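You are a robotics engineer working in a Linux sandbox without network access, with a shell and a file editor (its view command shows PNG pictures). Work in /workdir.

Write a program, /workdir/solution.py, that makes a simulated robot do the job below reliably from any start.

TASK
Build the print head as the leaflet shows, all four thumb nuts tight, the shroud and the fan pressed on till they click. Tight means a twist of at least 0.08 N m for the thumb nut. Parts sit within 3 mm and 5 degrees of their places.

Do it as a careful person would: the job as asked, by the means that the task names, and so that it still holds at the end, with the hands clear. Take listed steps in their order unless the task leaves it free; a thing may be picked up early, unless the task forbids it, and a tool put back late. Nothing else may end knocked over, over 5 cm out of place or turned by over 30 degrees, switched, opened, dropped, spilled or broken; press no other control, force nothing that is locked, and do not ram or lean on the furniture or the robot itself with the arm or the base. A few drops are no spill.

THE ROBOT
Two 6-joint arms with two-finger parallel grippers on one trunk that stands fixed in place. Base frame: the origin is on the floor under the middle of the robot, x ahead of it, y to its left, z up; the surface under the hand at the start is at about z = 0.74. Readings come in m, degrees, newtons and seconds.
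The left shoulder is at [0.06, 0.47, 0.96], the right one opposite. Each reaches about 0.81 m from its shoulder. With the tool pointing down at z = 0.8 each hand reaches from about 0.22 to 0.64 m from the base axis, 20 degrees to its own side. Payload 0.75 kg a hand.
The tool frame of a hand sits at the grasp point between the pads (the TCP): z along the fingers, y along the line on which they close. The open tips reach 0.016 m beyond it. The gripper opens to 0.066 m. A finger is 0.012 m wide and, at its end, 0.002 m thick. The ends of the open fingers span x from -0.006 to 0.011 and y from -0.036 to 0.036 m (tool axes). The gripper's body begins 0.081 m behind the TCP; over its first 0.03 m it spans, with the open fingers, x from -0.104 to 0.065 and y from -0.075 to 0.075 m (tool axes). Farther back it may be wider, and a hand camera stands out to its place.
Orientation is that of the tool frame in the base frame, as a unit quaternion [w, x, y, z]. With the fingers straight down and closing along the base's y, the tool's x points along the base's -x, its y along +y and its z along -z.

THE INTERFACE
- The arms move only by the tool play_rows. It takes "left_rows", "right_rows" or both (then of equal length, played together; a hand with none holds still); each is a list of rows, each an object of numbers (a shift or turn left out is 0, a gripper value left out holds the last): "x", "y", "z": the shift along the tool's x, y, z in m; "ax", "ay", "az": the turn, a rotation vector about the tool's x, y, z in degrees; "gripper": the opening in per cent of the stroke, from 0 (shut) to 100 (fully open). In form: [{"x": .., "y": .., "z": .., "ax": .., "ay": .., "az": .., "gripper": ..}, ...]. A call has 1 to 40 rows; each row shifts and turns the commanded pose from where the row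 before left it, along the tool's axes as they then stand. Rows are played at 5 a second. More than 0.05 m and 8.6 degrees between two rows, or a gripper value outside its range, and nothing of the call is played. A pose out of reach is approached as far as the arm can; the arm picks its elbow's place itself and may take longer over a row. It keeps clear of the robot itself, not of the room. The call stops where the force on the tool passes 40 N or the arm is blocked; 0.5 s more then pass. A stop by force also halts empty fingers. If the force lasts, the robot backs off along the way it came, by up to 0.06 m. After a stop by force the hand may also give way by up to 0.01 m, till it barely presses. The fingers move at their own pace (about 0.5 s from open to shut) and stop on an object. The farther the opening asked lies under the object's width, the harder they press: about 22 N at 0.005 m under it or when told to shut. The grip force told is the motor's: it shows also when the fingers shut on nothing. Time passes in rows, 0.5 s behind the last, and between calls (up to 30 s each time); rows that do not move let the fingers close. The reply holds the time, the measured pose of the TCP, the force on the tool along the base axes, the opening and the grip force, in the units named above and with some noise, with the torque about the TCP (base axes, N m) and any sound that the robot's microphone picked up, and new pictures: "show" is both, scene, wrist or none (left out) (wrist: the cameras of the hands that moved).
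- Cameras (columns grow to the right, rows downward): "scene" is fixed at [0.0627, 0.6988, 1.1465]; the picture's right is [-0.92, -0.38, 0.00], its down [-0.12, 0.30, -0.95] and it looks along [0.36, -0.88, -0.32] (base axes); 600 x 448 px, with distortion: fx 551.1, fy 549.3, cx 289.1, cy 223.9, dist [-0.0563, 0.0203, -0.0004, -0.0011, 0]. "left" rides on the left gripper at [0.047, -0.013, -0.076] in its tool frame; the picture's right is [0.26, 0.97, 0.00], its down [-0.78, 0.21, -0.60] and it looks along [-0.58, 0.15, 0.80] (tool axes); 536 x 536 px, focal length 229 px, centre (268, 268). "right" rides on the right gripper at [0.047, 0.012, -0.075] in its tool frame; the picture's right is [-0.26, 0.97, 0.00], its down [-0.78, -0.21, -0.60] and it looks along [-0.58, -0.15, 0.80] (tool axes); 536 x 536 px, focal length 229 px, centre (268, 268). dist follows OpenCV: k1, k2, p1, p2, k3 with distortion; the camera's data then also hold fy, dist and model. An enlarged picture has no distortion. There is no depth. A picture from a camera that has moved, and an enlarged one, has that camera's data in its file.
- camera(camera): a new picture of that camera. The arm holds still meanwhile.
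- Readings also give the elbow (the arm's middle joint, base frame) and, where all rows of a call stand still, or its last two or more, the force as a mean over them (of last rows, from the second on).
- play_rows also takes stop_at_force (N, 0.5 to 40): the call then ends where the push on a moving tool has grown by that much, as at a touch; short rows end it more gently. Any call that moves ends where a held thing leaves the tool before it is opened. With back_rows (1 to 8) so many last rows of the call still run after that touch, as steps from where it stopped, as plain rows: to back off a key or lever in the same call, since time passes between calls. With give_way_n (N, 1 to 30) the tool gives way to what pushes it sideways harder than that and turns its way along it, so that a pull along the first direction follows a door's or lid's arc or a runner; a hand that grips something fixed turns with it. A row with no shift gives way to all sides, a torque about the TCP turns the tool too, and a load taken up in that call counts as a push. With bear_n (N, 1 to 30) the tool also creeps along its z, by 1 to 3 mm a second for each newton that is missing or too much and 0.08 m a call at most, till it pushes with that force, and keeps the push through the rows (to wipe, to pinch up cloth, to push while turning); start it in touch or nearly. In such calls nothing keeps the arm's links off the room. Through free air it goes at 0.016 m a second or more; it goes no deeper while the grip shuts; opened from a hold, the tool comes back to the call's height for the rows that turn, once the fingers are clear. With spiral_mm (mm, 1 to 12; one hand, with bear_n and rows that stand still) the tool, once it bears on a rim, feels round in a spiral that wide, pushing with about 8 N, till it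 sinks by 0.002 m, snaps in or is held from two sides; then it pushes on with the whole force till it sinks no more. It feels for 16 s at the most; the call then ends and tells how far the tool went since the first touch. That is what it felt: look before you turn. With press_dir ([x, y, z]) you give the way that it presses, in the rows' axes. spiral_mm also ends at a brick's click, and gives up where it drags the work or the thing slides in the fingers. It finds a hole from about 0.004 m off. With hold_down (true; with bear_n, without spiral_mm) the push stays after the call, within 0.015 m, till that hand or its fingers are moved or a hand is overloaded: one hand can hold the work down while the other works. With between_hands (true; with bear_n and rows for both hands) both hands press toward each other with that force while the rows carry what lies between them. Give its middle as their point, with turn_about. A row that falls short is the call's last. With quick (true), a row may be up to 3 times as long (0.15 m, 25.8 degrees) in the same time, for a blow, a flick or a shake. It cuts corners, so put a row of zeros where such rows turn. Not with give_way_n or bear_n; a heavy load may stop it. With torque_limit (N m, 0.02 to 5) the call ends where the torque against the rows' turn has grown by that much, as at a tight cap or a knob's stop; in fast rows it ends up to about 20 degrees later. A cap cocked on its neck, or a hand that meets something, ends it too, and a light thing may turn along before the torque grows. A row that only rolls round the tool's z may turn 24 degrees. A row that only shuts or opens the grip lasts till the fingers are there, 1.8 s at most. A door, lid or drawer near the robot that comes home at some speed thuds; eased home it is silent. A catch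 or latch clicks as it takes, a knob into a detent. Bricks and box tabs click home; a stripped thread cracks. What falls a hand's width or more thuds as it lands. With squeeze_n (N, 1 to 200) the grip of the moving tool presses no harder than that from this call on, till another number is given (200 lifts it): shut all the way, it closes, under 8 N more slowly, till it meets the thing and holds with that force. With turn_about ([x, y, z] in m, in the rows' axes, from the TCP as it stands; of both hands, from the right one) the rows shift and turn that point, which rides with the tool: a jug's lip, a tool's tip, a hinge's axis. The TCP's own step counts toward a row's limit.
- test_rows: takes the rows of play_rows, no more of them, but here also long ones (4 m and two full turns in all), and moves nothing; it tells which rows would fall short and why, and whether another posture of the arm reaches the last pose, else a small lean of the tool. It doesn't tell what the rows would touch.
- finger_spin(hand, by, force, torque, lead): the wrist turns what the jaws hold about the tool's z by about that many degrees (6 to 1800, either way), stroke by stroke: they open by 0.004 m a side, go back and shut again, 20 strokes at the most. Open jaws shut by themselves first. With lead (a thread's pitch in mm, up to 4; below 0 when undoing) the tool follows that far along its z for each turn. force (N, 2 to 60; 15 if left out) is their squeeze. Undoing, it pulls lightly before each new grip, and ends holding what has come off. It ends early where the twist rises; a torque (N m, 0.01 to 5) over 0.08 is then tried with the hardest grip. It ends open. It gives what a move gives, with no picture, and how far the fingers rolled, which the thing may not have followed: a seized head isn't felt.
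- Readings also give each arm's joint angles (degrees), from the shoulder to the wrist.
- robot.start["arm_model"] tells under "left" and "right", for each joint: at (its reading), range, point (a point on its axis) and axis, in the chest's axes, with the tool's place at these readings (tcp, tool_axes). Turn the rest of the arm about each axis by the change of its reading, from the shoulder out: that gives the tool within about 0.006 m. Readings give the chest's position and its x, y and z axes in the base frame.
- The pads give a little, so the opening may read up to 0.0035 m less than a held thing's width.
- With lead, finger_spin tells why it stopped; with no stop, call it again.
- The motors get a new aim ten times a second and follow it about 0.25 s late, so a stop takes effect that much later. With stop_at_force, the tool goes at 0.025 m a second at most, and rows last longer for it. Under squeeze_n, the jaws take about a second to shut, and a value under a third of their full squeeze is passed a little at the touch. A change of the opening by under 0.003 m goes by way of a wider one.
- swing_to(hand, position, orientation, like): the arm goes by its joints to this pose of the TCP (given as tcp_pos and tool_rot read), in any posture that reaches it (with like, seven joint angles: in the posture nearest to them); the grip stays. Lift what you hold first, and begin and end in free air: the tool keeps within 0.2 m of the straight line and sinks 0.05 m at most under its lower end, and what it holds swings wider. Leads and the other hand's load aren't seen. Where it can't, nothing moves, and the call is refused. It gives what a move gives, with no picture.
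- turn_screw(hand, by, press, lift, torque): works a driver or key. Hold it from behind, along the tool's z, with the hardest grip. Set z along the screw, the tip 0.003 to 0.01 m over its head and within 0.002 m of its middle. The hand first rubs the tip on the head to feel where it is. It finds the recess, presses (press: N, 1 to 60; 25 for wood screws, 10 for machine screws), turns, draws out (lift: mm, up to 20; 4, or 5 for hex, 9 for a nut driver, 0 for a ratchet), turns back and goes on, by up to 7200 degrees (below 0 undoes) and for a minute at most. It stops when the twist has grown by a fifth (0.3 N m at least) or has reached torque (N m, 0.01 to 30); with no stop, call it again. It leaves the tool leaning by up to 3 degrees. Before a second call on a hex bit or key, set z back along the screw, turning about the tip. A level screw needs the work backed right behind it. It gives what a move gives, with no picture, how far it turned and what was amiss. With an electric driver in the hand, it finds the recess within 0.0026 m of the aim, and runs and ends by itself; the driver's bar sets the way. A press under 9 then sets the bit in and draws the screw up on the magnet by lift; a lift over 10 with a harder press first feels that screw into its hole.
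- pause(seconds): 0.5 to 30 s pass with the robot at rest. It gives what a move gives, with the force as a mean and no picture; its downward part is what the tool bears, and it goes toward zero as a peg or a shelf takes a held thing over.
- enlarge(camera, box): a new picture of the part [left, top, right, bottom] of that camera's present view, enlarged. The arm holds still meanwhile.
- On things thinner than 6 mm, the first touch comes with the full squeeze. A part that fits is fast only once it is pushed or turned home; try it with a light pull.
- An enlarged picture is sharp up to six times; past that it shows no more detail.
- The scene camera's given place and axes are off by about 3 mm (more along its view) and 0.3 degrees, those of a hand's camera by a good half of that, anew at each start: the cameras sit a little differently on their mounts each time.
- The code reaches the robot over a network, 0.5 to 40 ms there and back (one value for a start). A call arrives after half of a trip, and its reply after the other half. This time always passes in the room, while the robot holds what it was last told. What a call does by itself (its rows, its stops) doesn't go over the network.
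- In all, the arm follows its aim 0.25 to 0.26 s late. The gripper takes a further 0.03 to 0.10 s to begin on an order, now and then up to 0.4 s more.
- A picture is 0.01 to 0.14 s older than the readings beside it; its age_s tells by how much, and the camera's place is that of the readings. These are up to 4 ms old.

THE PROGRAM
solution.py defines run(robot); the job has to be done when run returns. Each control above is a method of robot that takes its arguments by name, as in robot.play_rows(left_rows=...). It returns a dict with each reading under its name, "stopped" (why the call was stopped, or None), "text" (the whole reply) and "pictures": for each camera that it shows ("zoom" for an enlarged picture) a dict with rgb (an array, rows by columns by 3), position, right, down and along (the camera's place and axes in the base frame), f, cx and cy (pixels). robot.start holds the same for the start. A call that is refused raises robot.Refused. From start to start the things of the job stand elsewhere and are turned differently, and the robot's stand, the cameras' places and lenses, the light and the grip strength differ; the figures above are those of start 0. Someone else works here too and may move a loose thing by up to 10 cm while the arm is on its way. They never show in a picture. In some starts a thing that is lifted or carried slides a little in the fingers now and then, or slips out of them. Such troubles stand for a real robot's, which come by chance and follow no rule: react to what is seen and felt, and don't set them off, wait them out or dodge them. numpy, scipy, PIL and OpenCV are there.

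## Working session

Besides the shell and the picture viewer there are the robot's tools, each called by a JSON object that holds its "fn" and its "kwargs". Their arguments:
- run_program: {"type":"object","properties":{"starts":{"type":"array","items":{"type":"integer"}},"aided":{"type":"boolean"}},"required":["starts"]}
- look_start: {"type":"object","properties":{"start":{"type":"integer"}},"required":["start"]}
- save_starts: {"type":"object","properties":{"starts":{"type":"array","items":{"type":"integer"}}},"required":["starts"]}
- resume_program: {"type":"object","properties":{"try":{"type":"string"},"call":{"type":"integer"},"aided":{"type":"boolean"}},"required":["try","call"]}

Start 0 reads:
clock: 0.0
left_tcp_pos: [0.2868, 0.0435, 1.0512]
left_tool_rot: [-0.003, 0.001, 1.0, 0.007]
left_force: [0.1, -0.3, -0.2]
left_ft_torque: [-0.03, -0.01, 0.0]
left_grip_width: 0.066
left_gripper_force: 0.1
left_joint angles: [62.0, 27.4, 0.0, 52.7, 0.0, 100.9, 61.9]
left_elbow: [0.1501, 0.3021, 1.1991]
right_tcp_pos: [0.4082, -0.3046, 1.029]
right_tool_rot: [-0.004, -0.001, 1.0, -0.003]
right_force: [0.4, 0.8, 0.5]
right_ft_torque: [0.01, -0.06, 0.01]
right_grip_width: 0.066
right_gripper_force: 0.2
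right_joint angles: [25.4, 5.6, 0.0, 89.0, 0.0, 86.0, 25.3]
right_elbow: [0.1399, -0.432, 1.2529]
chest position: [0.0, 0.0001, 0.9601]
chest axes: [[1.0, 0.0, 0.0], [0.0, 1.0, 0.0], [0.0, 0.0, 1.0]]
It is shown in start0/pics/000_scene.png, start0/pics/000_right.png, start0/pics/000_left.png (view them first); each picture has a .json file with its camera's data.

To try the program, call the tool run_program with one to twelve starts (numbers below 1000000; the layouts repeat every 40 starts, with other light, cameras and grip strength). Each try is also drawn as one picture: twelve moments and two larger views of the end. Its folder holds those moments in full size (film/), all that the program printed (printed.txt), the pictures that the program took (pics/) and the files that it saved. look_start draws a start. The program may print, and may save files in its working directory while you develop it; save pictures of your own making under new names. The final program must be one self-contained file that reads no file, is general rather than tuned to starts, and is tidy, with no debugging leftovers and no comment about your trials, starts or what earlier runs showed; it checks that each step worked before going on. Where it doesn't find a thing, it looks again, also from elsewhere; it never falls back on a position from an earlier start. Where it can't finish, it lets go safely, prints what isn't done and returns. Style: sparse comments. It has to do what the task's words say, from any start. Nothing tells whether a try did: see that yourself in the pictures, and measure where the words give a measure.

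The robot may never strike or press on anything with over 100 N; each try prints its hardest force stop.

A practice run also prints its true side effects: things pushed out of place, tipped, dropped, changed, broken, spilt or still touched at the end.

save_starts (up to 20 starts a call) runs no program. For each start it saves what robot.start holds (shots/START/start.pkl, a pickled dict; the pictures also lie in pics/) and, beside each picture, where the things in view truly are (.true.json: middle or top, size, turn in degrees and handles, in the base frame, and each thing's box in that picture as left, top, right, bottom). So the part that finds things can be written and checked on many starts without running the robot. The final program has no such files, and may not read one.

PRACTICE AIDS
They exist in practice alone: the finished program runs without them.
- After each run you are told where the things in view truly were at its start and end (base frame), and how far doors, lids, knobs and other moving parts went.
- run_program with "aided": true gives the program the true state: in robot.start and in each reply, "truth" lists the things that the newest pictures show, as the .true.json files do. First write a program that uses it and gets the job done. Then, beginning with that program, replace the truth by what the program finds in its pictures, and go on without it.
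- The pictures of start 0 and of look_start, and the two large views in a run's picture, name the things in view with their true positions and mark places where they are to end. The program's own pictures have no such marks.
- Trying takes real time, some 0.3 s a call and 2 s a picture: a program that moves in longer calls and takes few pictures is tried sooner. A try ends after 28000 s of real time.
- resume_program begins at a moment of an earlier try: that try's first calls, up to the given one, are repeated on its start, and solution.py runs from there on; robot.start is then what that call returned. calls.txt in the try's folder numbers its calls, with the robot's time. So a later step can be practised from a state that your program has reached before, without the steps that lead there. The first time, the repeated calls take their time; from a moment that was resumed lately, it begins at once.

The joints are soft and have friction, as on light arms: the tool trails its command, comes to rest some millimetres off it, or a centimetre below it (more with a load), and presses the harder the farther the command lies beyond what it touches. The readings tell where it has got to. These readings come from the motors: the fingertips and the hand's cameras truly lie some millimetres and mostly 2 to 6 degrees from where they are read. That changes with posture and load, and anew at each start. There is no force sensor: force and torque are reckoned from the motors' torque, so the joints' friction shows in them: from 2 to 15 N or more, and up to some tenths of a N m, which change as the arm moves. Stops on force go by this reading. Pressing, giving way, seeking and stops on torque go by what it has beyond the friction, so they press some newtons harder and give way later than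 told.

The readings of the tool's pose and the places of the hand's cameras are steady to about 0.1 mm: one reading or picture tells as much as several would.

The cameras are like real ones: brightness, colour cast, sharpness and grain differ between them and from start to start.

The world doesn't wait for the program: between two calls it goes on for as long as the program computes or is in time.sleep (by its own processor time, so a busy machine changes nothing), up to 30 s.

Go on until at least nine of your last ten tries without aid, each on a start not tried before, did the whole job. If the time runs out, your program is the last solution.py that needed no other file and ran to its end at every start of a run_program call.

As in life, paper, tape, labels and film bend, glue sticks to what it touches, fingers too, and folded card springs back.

```bash
cd /workdir; ls -laR . | head -50; cat start0/pics/*.json; nproc; free -g; python3 -c "import cv2, scipy, numpy; print(cv2.__version__, scipy.__version__, numpy.__version__)"
```

```text
.:
total 16
drwxr-xr-x  4 agent agent 4096 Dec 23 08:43 .
drwxr-xr-x 22 root  root  4096 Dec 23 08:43 ..
drwxr-xr-x  2 agent agent 4096 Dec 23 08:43 pics
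drwxr-xr-x  3 agent agent 4096 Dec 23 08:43 start0

./pics:
total 8
drwxr-xr-x 2 agent agent 4096 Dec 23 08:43 .
drwxr-xr-x 4 agent agent 4096 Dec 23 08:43 ..

./start0:
total 12
drwxr-xr-x 3 agent agent 4096 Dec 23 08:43 .
drwxr-xr-x 4 agent agent 4096 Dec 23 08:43 ..
drwxr-xr-x 2 agent agent 4096 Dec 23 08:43 pics

./start0/pics:
total 1324
drwxr-xr-x 2 agent agent   4096 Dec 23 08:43 .
drwxr-xr-x 3 agent agent   4096 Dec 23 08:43 ..
-rw-r--r-- 1 agent agent    197 Jan  1  1970 000_left.json
-rw-r--r-- 1 agent agent 474283 Jan  1  1970 000_left.png
-rw-r--r-- 1 agent agent    201 Jan  1  1970 000_right.json
-rw-r--r-- 1 agent agent 440197 Jan  1  1970 000_right.png
-rw-r--r-- 1 agent agent    278 Jan  1  1970 000_scene.json
-rw-r--r-- 1 agent agent 417329 Jan  1  1970 000_scene.png
{"position": [0.2412, 0.0294, 1.1275], "right": [-0.254, 0.9671, 0.0154], "down": [0.7795, 0.1953, 0.5951], "along": [0.5725, 0.1631, -0.8034], "f": 229.2, "cx": 268.0, "cy": 268.0, "age_s": 0.039}{"position": [0.3612, -0.2915, 1.1045], "right": [0.2555, 0.9668, -0.0061], "down": [0.7799, -0.2022, 0.5923], "along": [0.5714, -0.1561, -0.8057], "f": 229.2, "cx": 268.0, "cy": 268.0, "age_s": 0.048}{"position": [0.0627, 0.6988, 1.1465], "right": [-0.9243, -0.3817, 0.0], "down": [-0.122, 0.2953, -0.9476], "along": [0.3617, -0.8758, -0.3195], "f": 551.1, "cx": 289.1, "cy": 223.9, "fy": 549.3, "dist": [-0.0563, 0.0203, -0.0004, -0.0011, 0], "model": "radial", "age_s": 0.121}2
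               total        used        free      shared  buff/cache   available
Mem:               3           0           3           0           0           3
Swap:              0           0           0
4.12.0 1.16.1 2.3.5
```

View /workdir/start0/pics/000_scene.png

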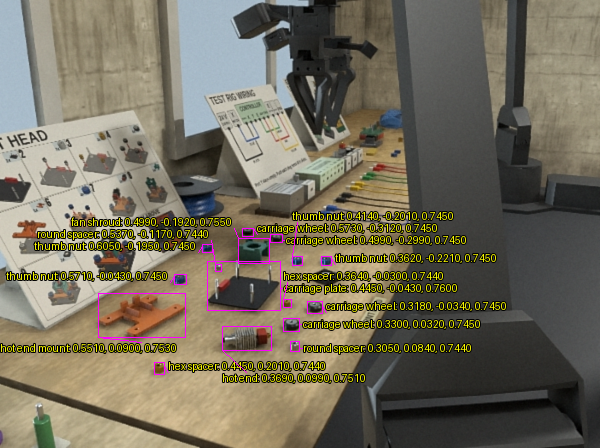

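View /workdir/start0/pics/000_right.png

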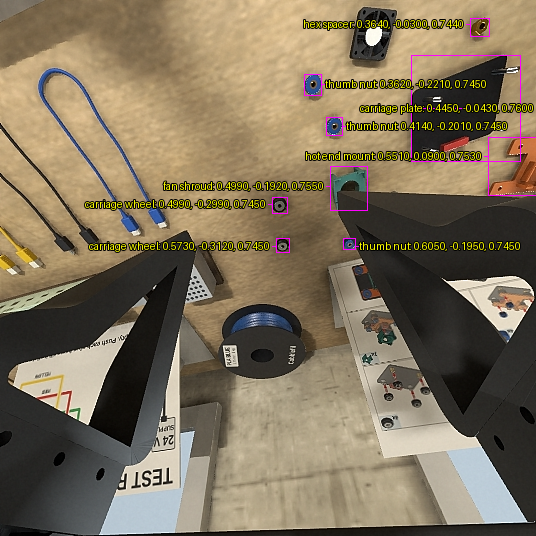

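View /workdir/start0/pics/000_left.png

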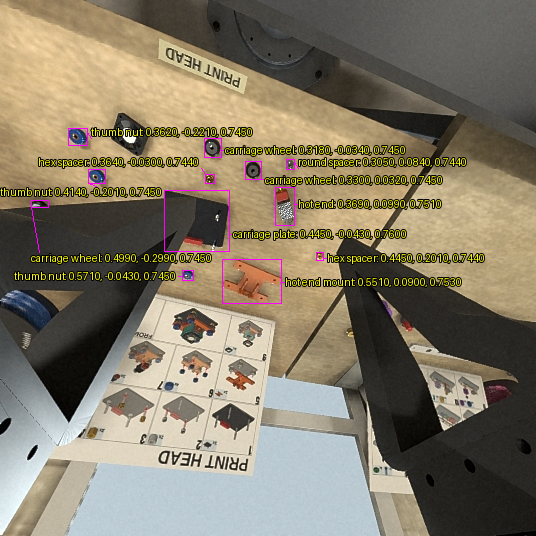

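{"fn": "save_starts", "kwargs": {"starts": [0,1,2,3,4,5,6,7,8,9,10,11,12,13,14,15,16,17,18,19]}}

```text
shots/0: start.pkl, pics/000_scene.true.json, pics/000_right.true.json, pics/000_left.true.json
shots/1: start.pkl, pics/000_scene.true.json, pics/000_right.true.json, pics/000_left.true.json
shots/2: start.pkl, pics/000_scene.true.json, pics/000_right.true.json, pics/000_left.true.json
shots/3: start.pkl, pics/000_scene.true.json, pics/000_right.true.json, pics/000_left.true.json
shots/4: start.pkl, pics/000_scene.true.json, pics/000_right.true.json, pics/000_left.true.json
shots/5: start.pkl, pics/000_scene.true.json, pics/000_right.true.json, pics/000_left.true.json
shots/6: start.pkl, pics/000_scene.true.json, pics/000_right.true.json, pics/000_left.true.json
shots/7: start.pkl, pics/000_scene.true.json, pics/000_right.true.json, pics/000_left.true.json
shots/8: start.pkl, pics/000_scene.true.json, pics/000_right.true.json, pics/000_left.true.json
shots/9: start.pkl, pics/000_scene.true.json, pics/000_right.true.json, pics/000_left.true.json
shots/10: start.pkl, pics/000_scene.true.json, pics/000_right.true.json, pics/000_left.true.json
shots/11: start.pkl, pics/000_scene.true.json, pics/000_right.true.json, pics/000_left.true.json
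shots/12: start.pkl, pics/000_scene.true.json, pics/000_right.true.json, pics/000_left.true.json
shots/13: start.pkl, pics/000_scene.true.json, pics/000_right.true.json, pics/000_left.true.json
shots/14: start.pkl, pics/000_scene.true.json, pics/000_right.true.json, pics/000_left.true.json
shots/15: start.pkl, pics/000_scene.true.json, pics/000_right.true.json, pics/000_left.true.json
shots/16: start.pkl, pics/000_scene.true.json, pics/000_right.true.json, pics/000_left.true.json
shots/17: start.pkl, pics/000_scene.true.json, pics/000_right.true.json, pics/000_left.true.json
shots/18: start.pkl, pics/000_scene.true.json, pics/000_right.true.json, pics/000_left.true.json
shots/19: start.pkl, pics/000_scene.true.json, pics/000_right.true.json, pics/000_left.true.json
```

```bash
cd /workdir; cat > solution.py <<'EOF'
import numpy as np
def run(robot):
    print({k:(v if k!='pictures' else list(v)) for k,v in robot.start.items()})
    r=robot.enlarge(camera='scene',box=[0,100,200,330])
    print(r['text'])
    r=robot.enlarge(camera='left',box=[60,280,290,490])
    r=robot.enlarge(camera='scene',box=[190,230,310,330])
    r=robot.enlarge(camera='scene',box=[90,270,200,350])
    r=robot.enlarge(camera='scene',box=[200,290,330,380])
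    print(r['text'])
    print({k:(v if k!='pictures' else {a:{b:c for b,c in p.items() if b!='rgb'} for a,p in v.items()}) for k,v in r.items()})
EOF
```

```text
(no output)
```

{"fn": "run_program", "kwargs": {"starts": [0], "aided": true}}

```text
start 0: the program ran to its end; ended at 0 s after 5 calls; force stops 0; side effects: none; picture: runs/002_start0/film.png
truly, at the start (base frame, m): carriage plate middle [0.445, -0.043, 0.76], turned -86.0 degrees; round spacer middle [0.537, -0.117, 0.744], turned 172.0 degrees; carriage wheel middle [0.318, -0.034, 0.745], turned -101.0 degrees; round spacer middle [0.305, 0.084, 0.744], turned -10.0 degrees; carriage wheel middle [0.33, 0.032, 0.745], turned 40.0 degrees; hex spacer middle [0.445, 0.201, 0.744], turned -169.0 degrees; carriage wheel middle [0.573, -0.312, 0.745], turned 93.0 degrees; hex spacer middle [0.364, -0.03, 0.744], turned -70.0 degrees; carriage wheel middle [0.499, -0.299, 0.745], turned 24.0 degrees; hot end mount middle [0.551, 0.09, 0.753], turned -101.0 degrees; hot end middle [0.369, 0.099, 0.751], turned -56.0 degrees; thumb nut middle [0.571, -0.043, 0.745], turned 142.0 degrees; thumb nut middle [0.605, -0.195, 0.745], turned 30.0 degrees; thumb nut middle [0.362, -0.221, 0.745], turned 172.0 degrees; thumb nut middle [0.414, -0.201, 0.745], turned -3.0 degrees; fan shroud middle [0.499, -0.192, 0.755], turned 91.0 degrees
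truly, at the end (base frame, m): carriage plate middle [0.445, -0.043, 0.76], turned -86.0 degrees; round spacer middle [0.537, -0.117, 0.744], turned 172.0 degrees; carriage wheel middle [0.318, -0.034, 0.745], turned -101.0 degrees; round spacer middle [0.305, 0.084, 0.744], turned -10.0 degrees; carriage wheel middle [0.33, 0.032, 0.745], turned 40.0 degrees; hex spacer middle [0.445, 0.201, 0.744], turned -169.0 degrees; carriage wheel middle [0.573, -0.312, 0.745], turned 93.0 degrees; hex spacer middle [0.364, -0.03, 0.744], turned -70.0 degrees; carriage wheel middle [0.499, -0.299, 0.745], turned 24.0 degrees; hot end mount middle [0.551, 0.09, 0.753], turned -101.0 degrees; hot end middle [0.369, 0.099, 0.751], turned -56.0 degrees; thumb nut middle [0.571, -0.043, 0.745], turned 142.0 degrees; thumb nut middle [0.605, -0.195, 0.745], turned 30.0 degrees; thumb nut middle [0.362, -0.221, 0.745], turned 172.0 degrees; thumb nut middle [0.414, -0.201, 0.745], turned -3.0 degrees; fan shroud middle [0.499, -0.192, 0.755], turned 91.0 degrees
entre': [0.445, -0.043, 0.76], 'size': [0.108, 0.088, 0.04], 'yaw': -86.0, 'tilt': 0, 'foot_top_z': [0.74, 0.78]}, {'name': 'round spacer', 'centre': [0.537, -0.117, 0.744], 'size': [0.012, 0.012, 0.009], 'yaw': 172.0, 'tilt': 0, 'foot_top_z': [0.74, 0.749]}, {'name': 'carriage wheel', 'centre': [0.318, -0.034, 0.745], 'size': [0.024, 0.024, 0.01], 'yaw': -101.0, 'tilt': 0, 'foot_top_z': [0.74, 0.75]}, {'name': 'round spacer', 'centre': [0.305, 0.084, 0.744], 'size': [0.012, 0.012, 0.009], 'yaw': -10.0, 'tilt': 0, 'foot_top_z': [0.74, 0.749]}, {'name': 'carriage wheel', 'centre': [0.33, 0.032, 0.745], 'size': [0.024, 0.024, 0.01], 'yaw': 40.0, 'tilt': 0, 'foot_top_z': [0.74, 0.75]}, {'name': 'hex spacer', 'centre': [0.445, 0.201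, 0.744], 'size': [0.014, 0.012, 0.009], 'yaw': -169.0, 'tilt': 0, 'foot_top_z': [0.74, 0.749]}, {'name': 'carriage wheel', 'centre': [0.573, -0.312, 0.745], 'size': [0.024, 0.024, 0.01], 'yaw': 93.0, 'tilt': 0, 'foot_top_z': [0.74, 0.75]}, {'name': 'hex spacer', 'centre': [0.364, -0.03, 0.744], 'size': [0.014, 0.012, 0.009], 'yaw': -70.0, 'tilt': 0, 'foot_top_z': [0.74, 0.749]}, {'name': 'carriage wheel', 'centre': [0.499, -0.299, 0.745], 'size': [0.024, 0.024, 0.01], 'yaw': 24.0, 'tilt': 0, 'foot_top_z': [0.74, 0.75]}, {'name': 'hot end mount', 'centre': [0.551, 0.09, 0.753], 'size': [0.104, 0.08, 0.026], 'yaw': -101.0, 'tilt': 0, 'foot_top_z': [0.74, 0.765]}, {'name': 'hot end', 'centre': [0.369, 0.099, 0.751], 'size': [0.022, 0.068, 0.022], 'yaw': -56.0, 'tilt': 0, 'foot_top_z': [0.74, 0.762]}, {'name': 'thumb nut', 'centre': [0.571, -0.043, 0.745], 'size': [0.02, 0.02, 0.01], 'yaw': 142.0, 'tilt': 0, 'foot_top_z': [0.74, 0.75]}, {'name': 'thumb nut', 'centre': [0.605, -0.195, 0.745], 'size': [0.02, 0.02, 0.01], 'yaw': 30.0, 'tilt': 0, 'foot_top_z': [0.74, 0.75]}, {'name': 'thumb nut', 'centre': [0.362, -0.221, 0.745], 'size': [0.02, 0.02, 0.01], 'yaw': 172.0, 'tilt': 0, 'foot_top_z': [0.74, 0.75]}, {'name': 'thumb nut', 'centre': [0.414, -0.201, 0.745], 'size': [0.02, 0.02, 0.01], 'yaw': -3.0, 'tilt': 0, 'foot_top_z': [0.74, 0.75]}, {'name': 'fan shroud', 'centre': [0.499, -0.192, 0.755], 'size': [0.046, 0.046, 0.031], 'yaw': 91.0, 'tilt': 0, 'foot_top_z': [0.74, 0.771]}], 'pictures': {'zoom': {'position': array([0.0627, 0.6988, 1.1465]), 'right': array([-0.9243, -0.3817,  0.    ]), 'down': array([-0.122 ,  0.2953, -0.9476]), 'along': array([ 0.3617, -0.8758, -0.3195]), 'f': 2529.4, 'cx': 410.8, 'cy': -290.6, 'age_s': 0.078}}}
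```

```bash
cd /workdir; find runs -type f | head -50; cat runs/002_start0/printed.txt | head -c 5000; cat runs/002_start0/calls.txt; cat shots/0/pics/000_scene.true.json | head -c 1500
```

```text
runs/002_start0/film/01_0s.png
runs/002_start0/film/11_0s.png
runs/002_start0/film/09_0s.png
runs/002_start0/film/03_0s.png
runs/002_start0/film/06_0s.png
runs/002_start0/film/02_0s.png
runs/002_start0/film/00_0s.png
runs/002_start0/film/04_0s.png
runs/002_start0/film/10_0s.png
runs/002_start0/film/08_0s.png
runs/002_start0/film/07_0s.png
runs/002_start0/film/05_0s.png
runs/002_start0/calls.txt
runs/002_start0/solution.py
runs/002_start0/printed.txt
runs/002_start0/pics/004_zoom.png
runs/002_start0/pics/000_scene.png
runs/002_start0/pics/003_zoom.json
runs/002_start0/pics/005_zoom.png
runs/002_start0/pics/000_left.json
runs/002_start0/pics/000_left.png
runs/002_start0/pics/002_zoom.json
runs/002_start0/pics/000_scene.json
runs/002_start0/pics/000_right.png
runs/002_start0/pics/001_zoom.png
runs/002_start0/pics/001_zoom.json
runs/002_start0/pics/004_zoom.json
runs/002_start0/pics/003_zoom.png
runs/002_start0/pics/002_zoom.png
runs/002_start0/pics/005_zoom.json
runs/002_start0/pics/000_right.json
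runs/002_start0/film.png
{'stopped': None, 'text': 'clock: 0.0\nleft_tcp_pos: [0.2868, 0.0435, 1.0512]\nleft_tool_rot: [-0.003, 0.001, 1.0, 0.007]\nleft_force: [0.1, -0.3, -0.2]\nleft_ft_torque: [-0.03, -0.01, 0.0]\nleft_grip_width: 0.066\nleft_gripper_force: 0.1\nleft_joint angles: [62.0, 27.4, 0.0, 52.7, 0.0, 100.9, 61.9]\nleft_elbow: [0.1501, 0.3021, 1.1991]\nright_tcp_pos: [0.4082, -0.3046, 1.029]\nright_tool_rot: [-0.004, -0.001, 1.0, -0.003]\nright_force: [0.4, 0.8, 0.5]\nright_ft_torque: [0.01, -0.06, 0.01]\nright_grip_width: 0.066\nright_gripper_force: 0.2\nright_joint angles: [25.4, 5.6, 0.0, 89.0, 0.0, 86.0, 25.3]\nright_elbow: [0.1399, -0.432, 1.2529]\nchest position: [0.0, 0.0001, 0.9601]\nchest axes: [[1.0, 0.0, 0.0], [0.0, 1.0, 0.0], [0.0, 0.0, 1.0]]', 'clock': 0.0, 'left_tcp_pos': [0.2868, 0.0435, 1.0512], 'left_tool_rot': [-0.003, 0.001, 1.0, 0.007], 'left_force': [0.1, -0.3, -0.2], 'left_ft_torque': [-0.03, -0.01, 0.0], 'left_grip_width': 0.066, 'left_gripper_force': 0.1, 'left_joint angles': [62.0, 27.4, 0.0, 52.7, 0.0, 100.9, 61.9], 'left_elbow': [0.1501, 0.3021, 1.1991], 'right_tcp_pos': [0.4082, -0.3046, 1.029], 'right_tool_rot': [-0.004, -0.001, 1.0, -0.003], 'right_force': [0.4, 0.8, 0.5], 'right_ft_torque': [0.01, -0.06, 0.01], 'right_grip_width': 0.066, 'right_gripper_force': 0.2, 'right_joint angles': [25.4, 5.6, 0.0, 89.0, 0.0, 86.0, 25.3], 'right_elbow': [0.1399, -0.432, 1.2529], 'chest position': [0.0, 0.0001, 0.9601], 'chest axes': [[1.0, 0.0, 0.0], [0.0, 1.0, 0.0], [0.0, 0.0, 1.0]], 'truth': [{'name': 'carriage plate', 'centre': [0.445, -0.043, 0.76], 'size': [0.108, 0.088, 0.04], 'yaw': -86.0, 'tilt': 0, 'foot_top_z': [0.74, 0.78]}, {'name': 'round spacer', 'centre': [0.537, -0.117, 0.744], 'size': [0.012, 0.012, 0.009], 'yaw': 172.0, 'tilt':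 0, 'foot_top_z': [0.74, 0.749]}, {'name': 'carriage wheel', 'centre': [0.318, -0.034, 0.745], 'size': [0.024, 0.024, 0.01], 'yaw': -101.0, 'tilt': 0, 'foot_top_z': [0.74, 0.75]}, {'name': 'round spacer', 'centre': [0.305, 0.084, 0.744], 'size': [0.012, 0.012, 0.009], 'yaw': -10.0, 'tilt': 0, 'foot_top_z': [0.74, 0.749]}, {'name': 'carriage wheel', 'centre': [0.33, 0.032, 0.745], 'size': [0.024, 0.024, 0.01], 'yaw': 40.0, 'tilt': 0, 'foot_top_z': [0.74, 0.75]}, {'name': 'hex spacer', 'centre': [0.445, 0.201, 0.744], 'size': [0.014, 0.012, 0.009], 'yaw': -169.0, 'tilt': 0, 'foot_top_z': [0.74, 0.749]}, {'name': 'carriage wheel', 'centre': [0.573, -0.312, 0.745], 'size': [0.024, 0.024, 0.01], 'yaw': 93.0, 'tilt': 0, 'foot_top_z': [0.74, 0.75]}, {'name': 'hex spacer', 'centre': [0.364, -0.03, 0.744], 'size': [0.014, 0.012, 0.009], 'yaw': -70.0, 'tilt': 0, 'foot_top_z': [0.74, 0.749]}, {'name': 'carriage wheel', 'centre': [0.499, -0.299, 0.745], 'size': [0.024, 0.024, 0.01], 'yaw': 24.0, 'tilt': 0, 'foot_top_z': [0.74, 0.75]}, {'name': 'hot end mount', 'centre': [0.551, 0.09, 0.753], 'size': [0.104, 0.08, 0.026], 'yaw': -101.0, 'tilt': 0, 'foot_top_z': [0.74, 0.765]}, {'name': 'hot end', 'centre': [0.369, 0.099, 0.751], 'size': [0.022, 0.068, 0.022], 'yaw': -56.0, 'tilt': 0, 'foot_top_z': [0.74, 0.762]}, {'name': 'thumb nut', 'centre': [0.571, -0.043, 0.745], 'size': [0.02, 0.02, 0.01], 'yaw': 142.0, 'tilt': 0, 'foot_top_z': [0.74, 0.75]}, {'name': 'thumb nut', 'centre': [0.605, -0.195, 0.745], 'size': [0.02, 0.02, 0.01], 'yaw': 30.0, 'tilt': 0, 'foot_top_z': [0.74, 0.75]}, {'name': 'thumb nut', 'centre': [0.362, -0.221, 0.745], 'size': [0.02, 0.02, 0.01], 'yaw': 172.0, 'tilt': 0, 'foot_top_z': [0.74, 0.75]}, {'name': 'thumb nut', 'centre': [0.414, -0.201, 0.745], 'size': [0.02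, 0.02, 0.01], 'yaw': -3.0, 'tilt': 0, 'foot_top_z': [0.74, 0.75]}, {'name': 'fan shroud', 'centre': [0.499, -0.192, 0.755], 'size': [0.046, 0.046, 0.031], 'yaw': 91.0, 'tilt': 0, 'foot_top_z': [0.74, 0.771]}], 'pictures': ['scene', 'right', 'left'], 'arm_model': {'left': {'at': [61.99, 27.38, 0.0, 52.65, 0.03, 100.9, 61.88], 'range': [[-175.0, 175.0], [-104.0, 70.0], [0.0, 0.0], [2.0, 178.0], [-175.0, 175.0], [-105.0, 126.0], [-175.0, 175.0]], 'point': [[0.06, 0.47, -0.048], [0.06, 0.47, 0.0], [0.06, 0.47, 0.0], [0.1496, 0.3015, 0.239], [0.2421, 0.1276, 0.2737], [0.2883, 0.0406, 0.291], [0.2875, 0.0421, 0.1862]], 'axis': [[0.0, 0.0, -1.0], [0.8829, 0.4696, 0.0], [0.0, 0.0, 0.0], [0.8829, 0.4696, 0.0], [-0.4625, 0.8696, -0.1732], [0.8829, 0.4695, -0.0006], [0.0081, -0.0141, 0.9999]], 'slides': [False, False, False, False, False, False, False], 'tcp': [0.2868, 0.0435, 0.0912], 'tool_axes': [[-1.0, 0.0013, 0.0073], [0.0014, 0.9999, 0.0141], [-0.0073, 0.0141, -0.9999]]}, 'right': {'at': [25.41, 5.61, 0.0, 89.0, -0.02, 86.01, 25.29], 'range': [[-175.0, 175.0], [-104.0, 70.0], [0.0, 0.0], [2.0, 178.0], [-175.0, 175.0], [-105.0, 126.0], [-175.0, 175.0]], 'point': [[0.06, -0.47, -0.0481], [0.06, -0.47, 0.0], [0.06, -0.47, 0.0], [0.14, -0.432, 0.2927], [0.3201, -0.3464, 0.2767], [0.4101, -0.3037, 0.2687], [0.4091, -0.3042, 0.1639]], 'axis': [[0.0, 0.0, 1.0], [-0.4291, 0.9032, 0.0], [0.0, 0.0, 0.0], [-01 0.1 s enlarge
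2 0.1 s enlarge
3 0.1 s enlarge
4 0.1 s enlarge
5 0.1 s enlarge
{"time_s": 0.0, "things": [{"name": "carriage plate", "centre": [0.445, -0.043, 0.76], "size": [0.108, 0.088, 0.04], "yaw": -86.0, "tilt": 0, "foot_top_z": [0.74, 0.78], "box": [207, 261, 280, 310]}, {"name": "round spacer", "centre": [0.537, -0.117, 0.744], "size": [0.012, 0.012, 0.009], "yaw": 172.0, "tilt": 0, "foot_top_z": [0.74, 0.749], "box": [215, 264, 221, 271]}, {"name": "carriage wheel", "centre": [0.318, -0.034, 0.745], "size": [0.024, 0.024, 0.01], "yaw": -101.0, "tilt": 0, "foot_top_z": [0.74, 0.75], "box": [307, 301, 322, 313]}, {"name": "round spacer", "centre": [0.305, 0.084, 0.744], "size": [0.012, 0.012, 0.009], "yaw": -10.0, "tilt": 0, "foot_top_z": [0.74, 0.749], "box": [290, 341, 299, 351]}, {"name": "carriage wheel", "centre": [0.33, 0.032, 0.745], "size": [0.024, 0.024, 0.01], "yaw": 40.0, "tilt": 0, "foot_top_z": [0.74, 0.75], "box": [283, 318, 299, 331]}, {"name": "hex spacer", "centre": [0.445, 0.201, 0.744], "size": [0.014, 0.012, 0.009], "yaw": -169.0, "tilt": 0, "foot_top_z": [0.74, 0.749], "box": [154, 362, 164, 374]}, {"name": "carriage wheel", "centre": [0.573, -0.312, 0.745], "size": [0.024, 0.024, 0.01], "yaw": 93.0, "tilt": 0, "foot_top_z": [0.74, 0.75], "box": [242, 228, 253, 236]}, {"name": "hex spacer", "centre": [0.364, -0.03, 0.744], "size": [0.014, 0.012, 0.009], "yaw": -70.0, "tilt": 0, "foot_top_z": [0.74, 0.749], "box": [283, 299, 291, 307]}, {"name": "carriage wheel", "centre": [0.499, -0.299, 0.745], "size": [0.024, 0.024, 0.01], 
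```

View /workdir/runs/002_start0/film.png

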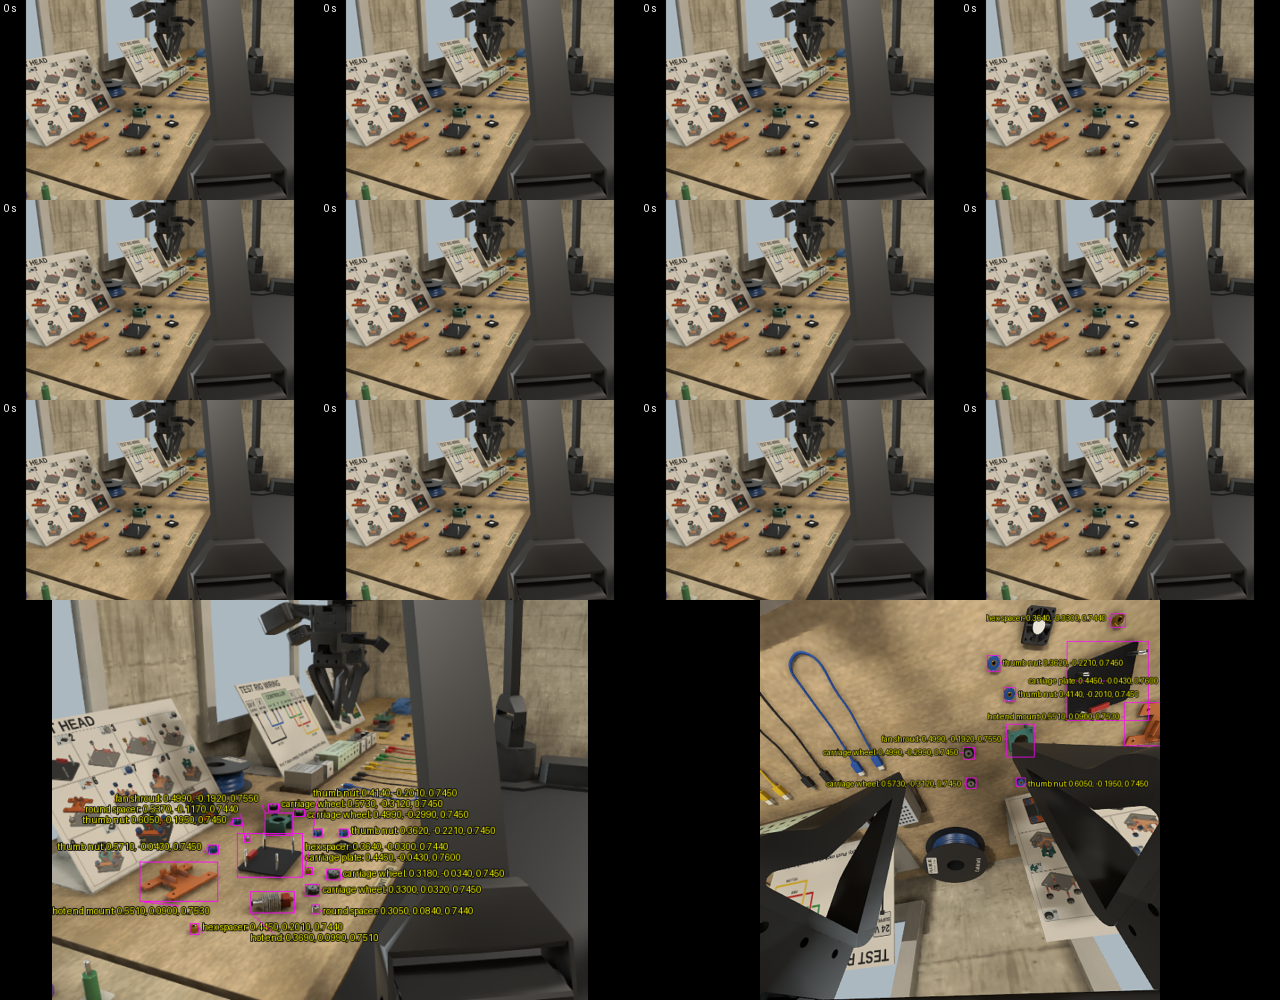

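View /workdir/runs/002_start0/pics/001_zoom.png

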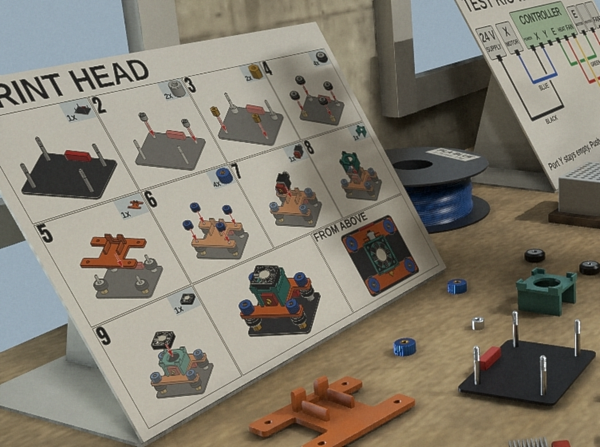

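View /workdir/runs/002_start0/pics/002_zoom.png

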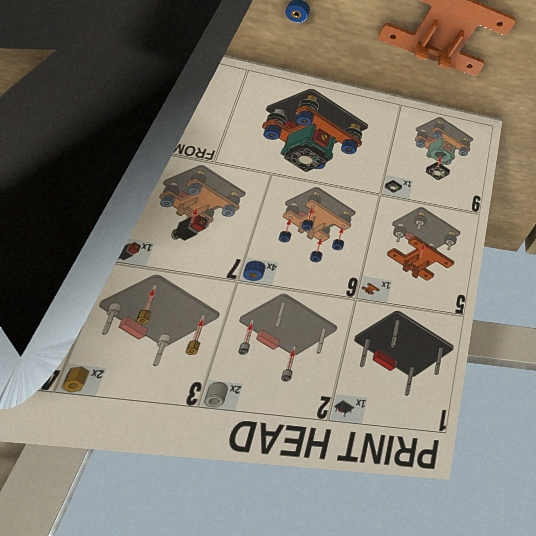

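View /workdir/runs/002_start0/pics/003_zoom.png

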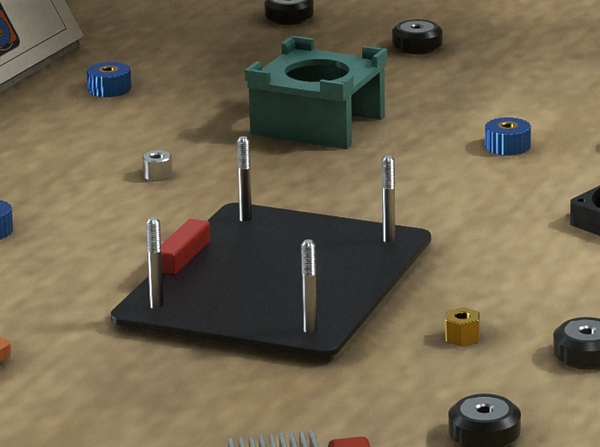

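View /workdir/runs/002_start0/pics/004_zoom.png

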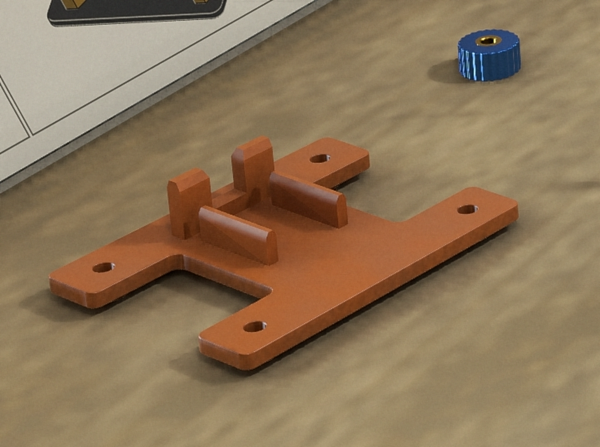

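View /workdir/runs/002_start0/pics/005_zoom.png

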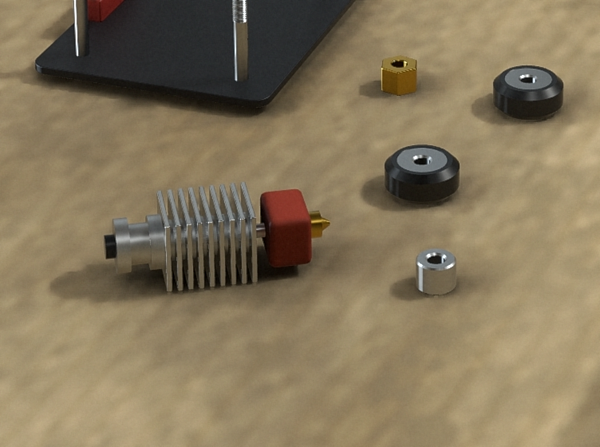

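```bash
cd /workdir; cat > solution.py <<'EOF'
import numpy as np
def run(robot):
    for c in [(70,165),(165,148),(245,125),(305,95),(130,260),(220,220),(297,190),(360,170),(185,360),(280,305),(378,260)]:
        x,y=c[0]/1.948,100+c[1]/1.948
        x=max(x,50)
        r=robot.enlarge(camera='scene',box=[int(x-50),int(y-37),int(x+50),int(y+38)])
    r=robot.enlarge(camera='right',box=[330,0,420,90])
    r=robot.enlarge(camera='right',box=[305,145,395,235])
    r=robot.enlarge(camera='left',box=[205,235,295,325])
    r=robot.enlarge(camera='left',box=[225,145,315,235])
    r=robot.enlarge(camera='scene',box=[290,240,390,315])
EOF
```

```text
(no output)
```

{"fn": "run_program", "kwargs": {"starts": [0]}}

```text
start 0: the program ran to its end; ended at 0 s after 16 calls; force stops 0; side effects: none; picture: runs/003_start0/film.png
truly, at the start (base frame, m): carriage plate middle [0.445, -0.043, 0.76], turned -86.0 degrees; round spacer middle [0.537, -0.117, 0.744], turned 172.0 degrees; carriage wheel middle [0.318, -0.034, 0.745], turned -101.0 degrees; round spacer middle [0.305, 0.084, 0.744], turned -10.0 degrees; carriage wheel middle [0.33, 0.032, 0.745], turned 40.0 degrees; hex spacer middle [0.445, 0.201, 0.744], turned -169.0 degrees; carriage wheel middle [0.573, -0.312, 0.745], turned 93.0 degrees; hex spacer middle [0.364, -0.03, 0.744], turned -70.0 degrees; carriage wheel middle [0.499, -0.299, 0.745], turned 24.0 degrees; hot end mount middle [0.551, 0.09, 0.753], turned -101.0 degrees; hot end middle [0.369, 0.099, 0.751], turned -56.0 degrees; thumb nut middle [0.571, -0.043, 0.745], turned 142.0 degrees; thumb nut middle [0.605, -0.195, 0.745], turned 30.0 degrees; thumb nut middle [0.362, -0.221, 0.745], turned 172.0 degrees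; thumb nut middle [0.414, -0.201, 0.745], turned -3.0 degrees; fan shroud middle [0.499, -0.192, 0.755], turned 91.0 degrees
truly, at the end (base frame, m): carriage plate middle [0.445, -0.043, 0.76], turned -86.0 degrees; round spacer middle [0.537, -0.117, 0.744], turned 172.0 degrees; carriage wheel middle [0.318, -0.034, 0.745], turned -101.0 degrees; round spacer middle [0.305, 0.084, 0.744], turned -10.0 degrees; carriage wheel middle [0.33, 0.032, 0.745], turned 40.0 degrees; hex spacer middle [0.445, 0.201, 0.744], turned -169.0 degrees; carriage wheel middle [0.573, -0.312, 0.745], turned 93.0 degrees; hex spacer middle [0.364, -0.03, 0.744], turned -70.0 degrees; carriage wheel middle [0.499, -0.299, 0.745], turned 24.0 degrees; hot end mount middle [0.551, 0.09, 0.753], turned -101.0 degrees; hot end middle [0.369, 0.099, 0.751], turned -56.0 degrees; thumb nut middle [0.571, -0.043, 0.745], turned 142.0 degrees; thumb nut middle [0.605, -0.195, 0.745], turned 30.0 degrees; thumb nut middle [0.362, -0.221, 0.745], turned 172.0 degrees; thumb nut middle [0.414, -0.201, 0.745], turned -3.0 degrees; fan shroud middle [0.499, -0.192, 0.755], turned 91.0 degrees
```

```bash
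cd /workdir; mkdir -p tools view; cat > tools/mont.py <<'EOF'
import sys, cv2, numpy as np
def mont(files,out,cols=3,w=500):
    ims=[]
    for f in files:
        im=cv2.imread(f) if isinstance(f,str) else f
        s=w/im.shape[1]; im=cv2.resize(im,(w,int(im.shape[0]*s)),interpolation=cv2.INTER_AREA if s<1 else cv2.INTER_CUBIC)
        if isinstance(f,str): cv2.putText(im,f.split('/')[-1][:-4],(3,14),0,0.45,(0,255,255),1)
        ims.append(im)
    h=max(i.shape[0] for i in ims)
    rows=(len(ims)+cols-1)//cols
    M=np.zeros((rows*h,cols*w,3),np.uint8)
    for k,im in enumerate(ims):
        M[k//cols*h:k//cols*h+im.shape[0],k%cols*w:k%cols*w+w]=im
    cv2.imwrite(out,M)
if __name__=='__main__':
    mont(sys.argv[4:],sys.argv[1],int(sys.argv[2]),int(sys.argv[3]))
EOF
P=runs/003_start0/pics; python3 tools/mont.py view/a.png 3 520 $P/00[1-6]_zoom.png; python3 tools/mont.py view/b.png 3 600 $P/00[7-9]_zoom.png $P/01[01]_zoom.png $P/016_zoom.png;  python3 tools/mont.py view/c.png 2 536 $P/01[2-5]_zoom.png
```

```text
(no output)
```

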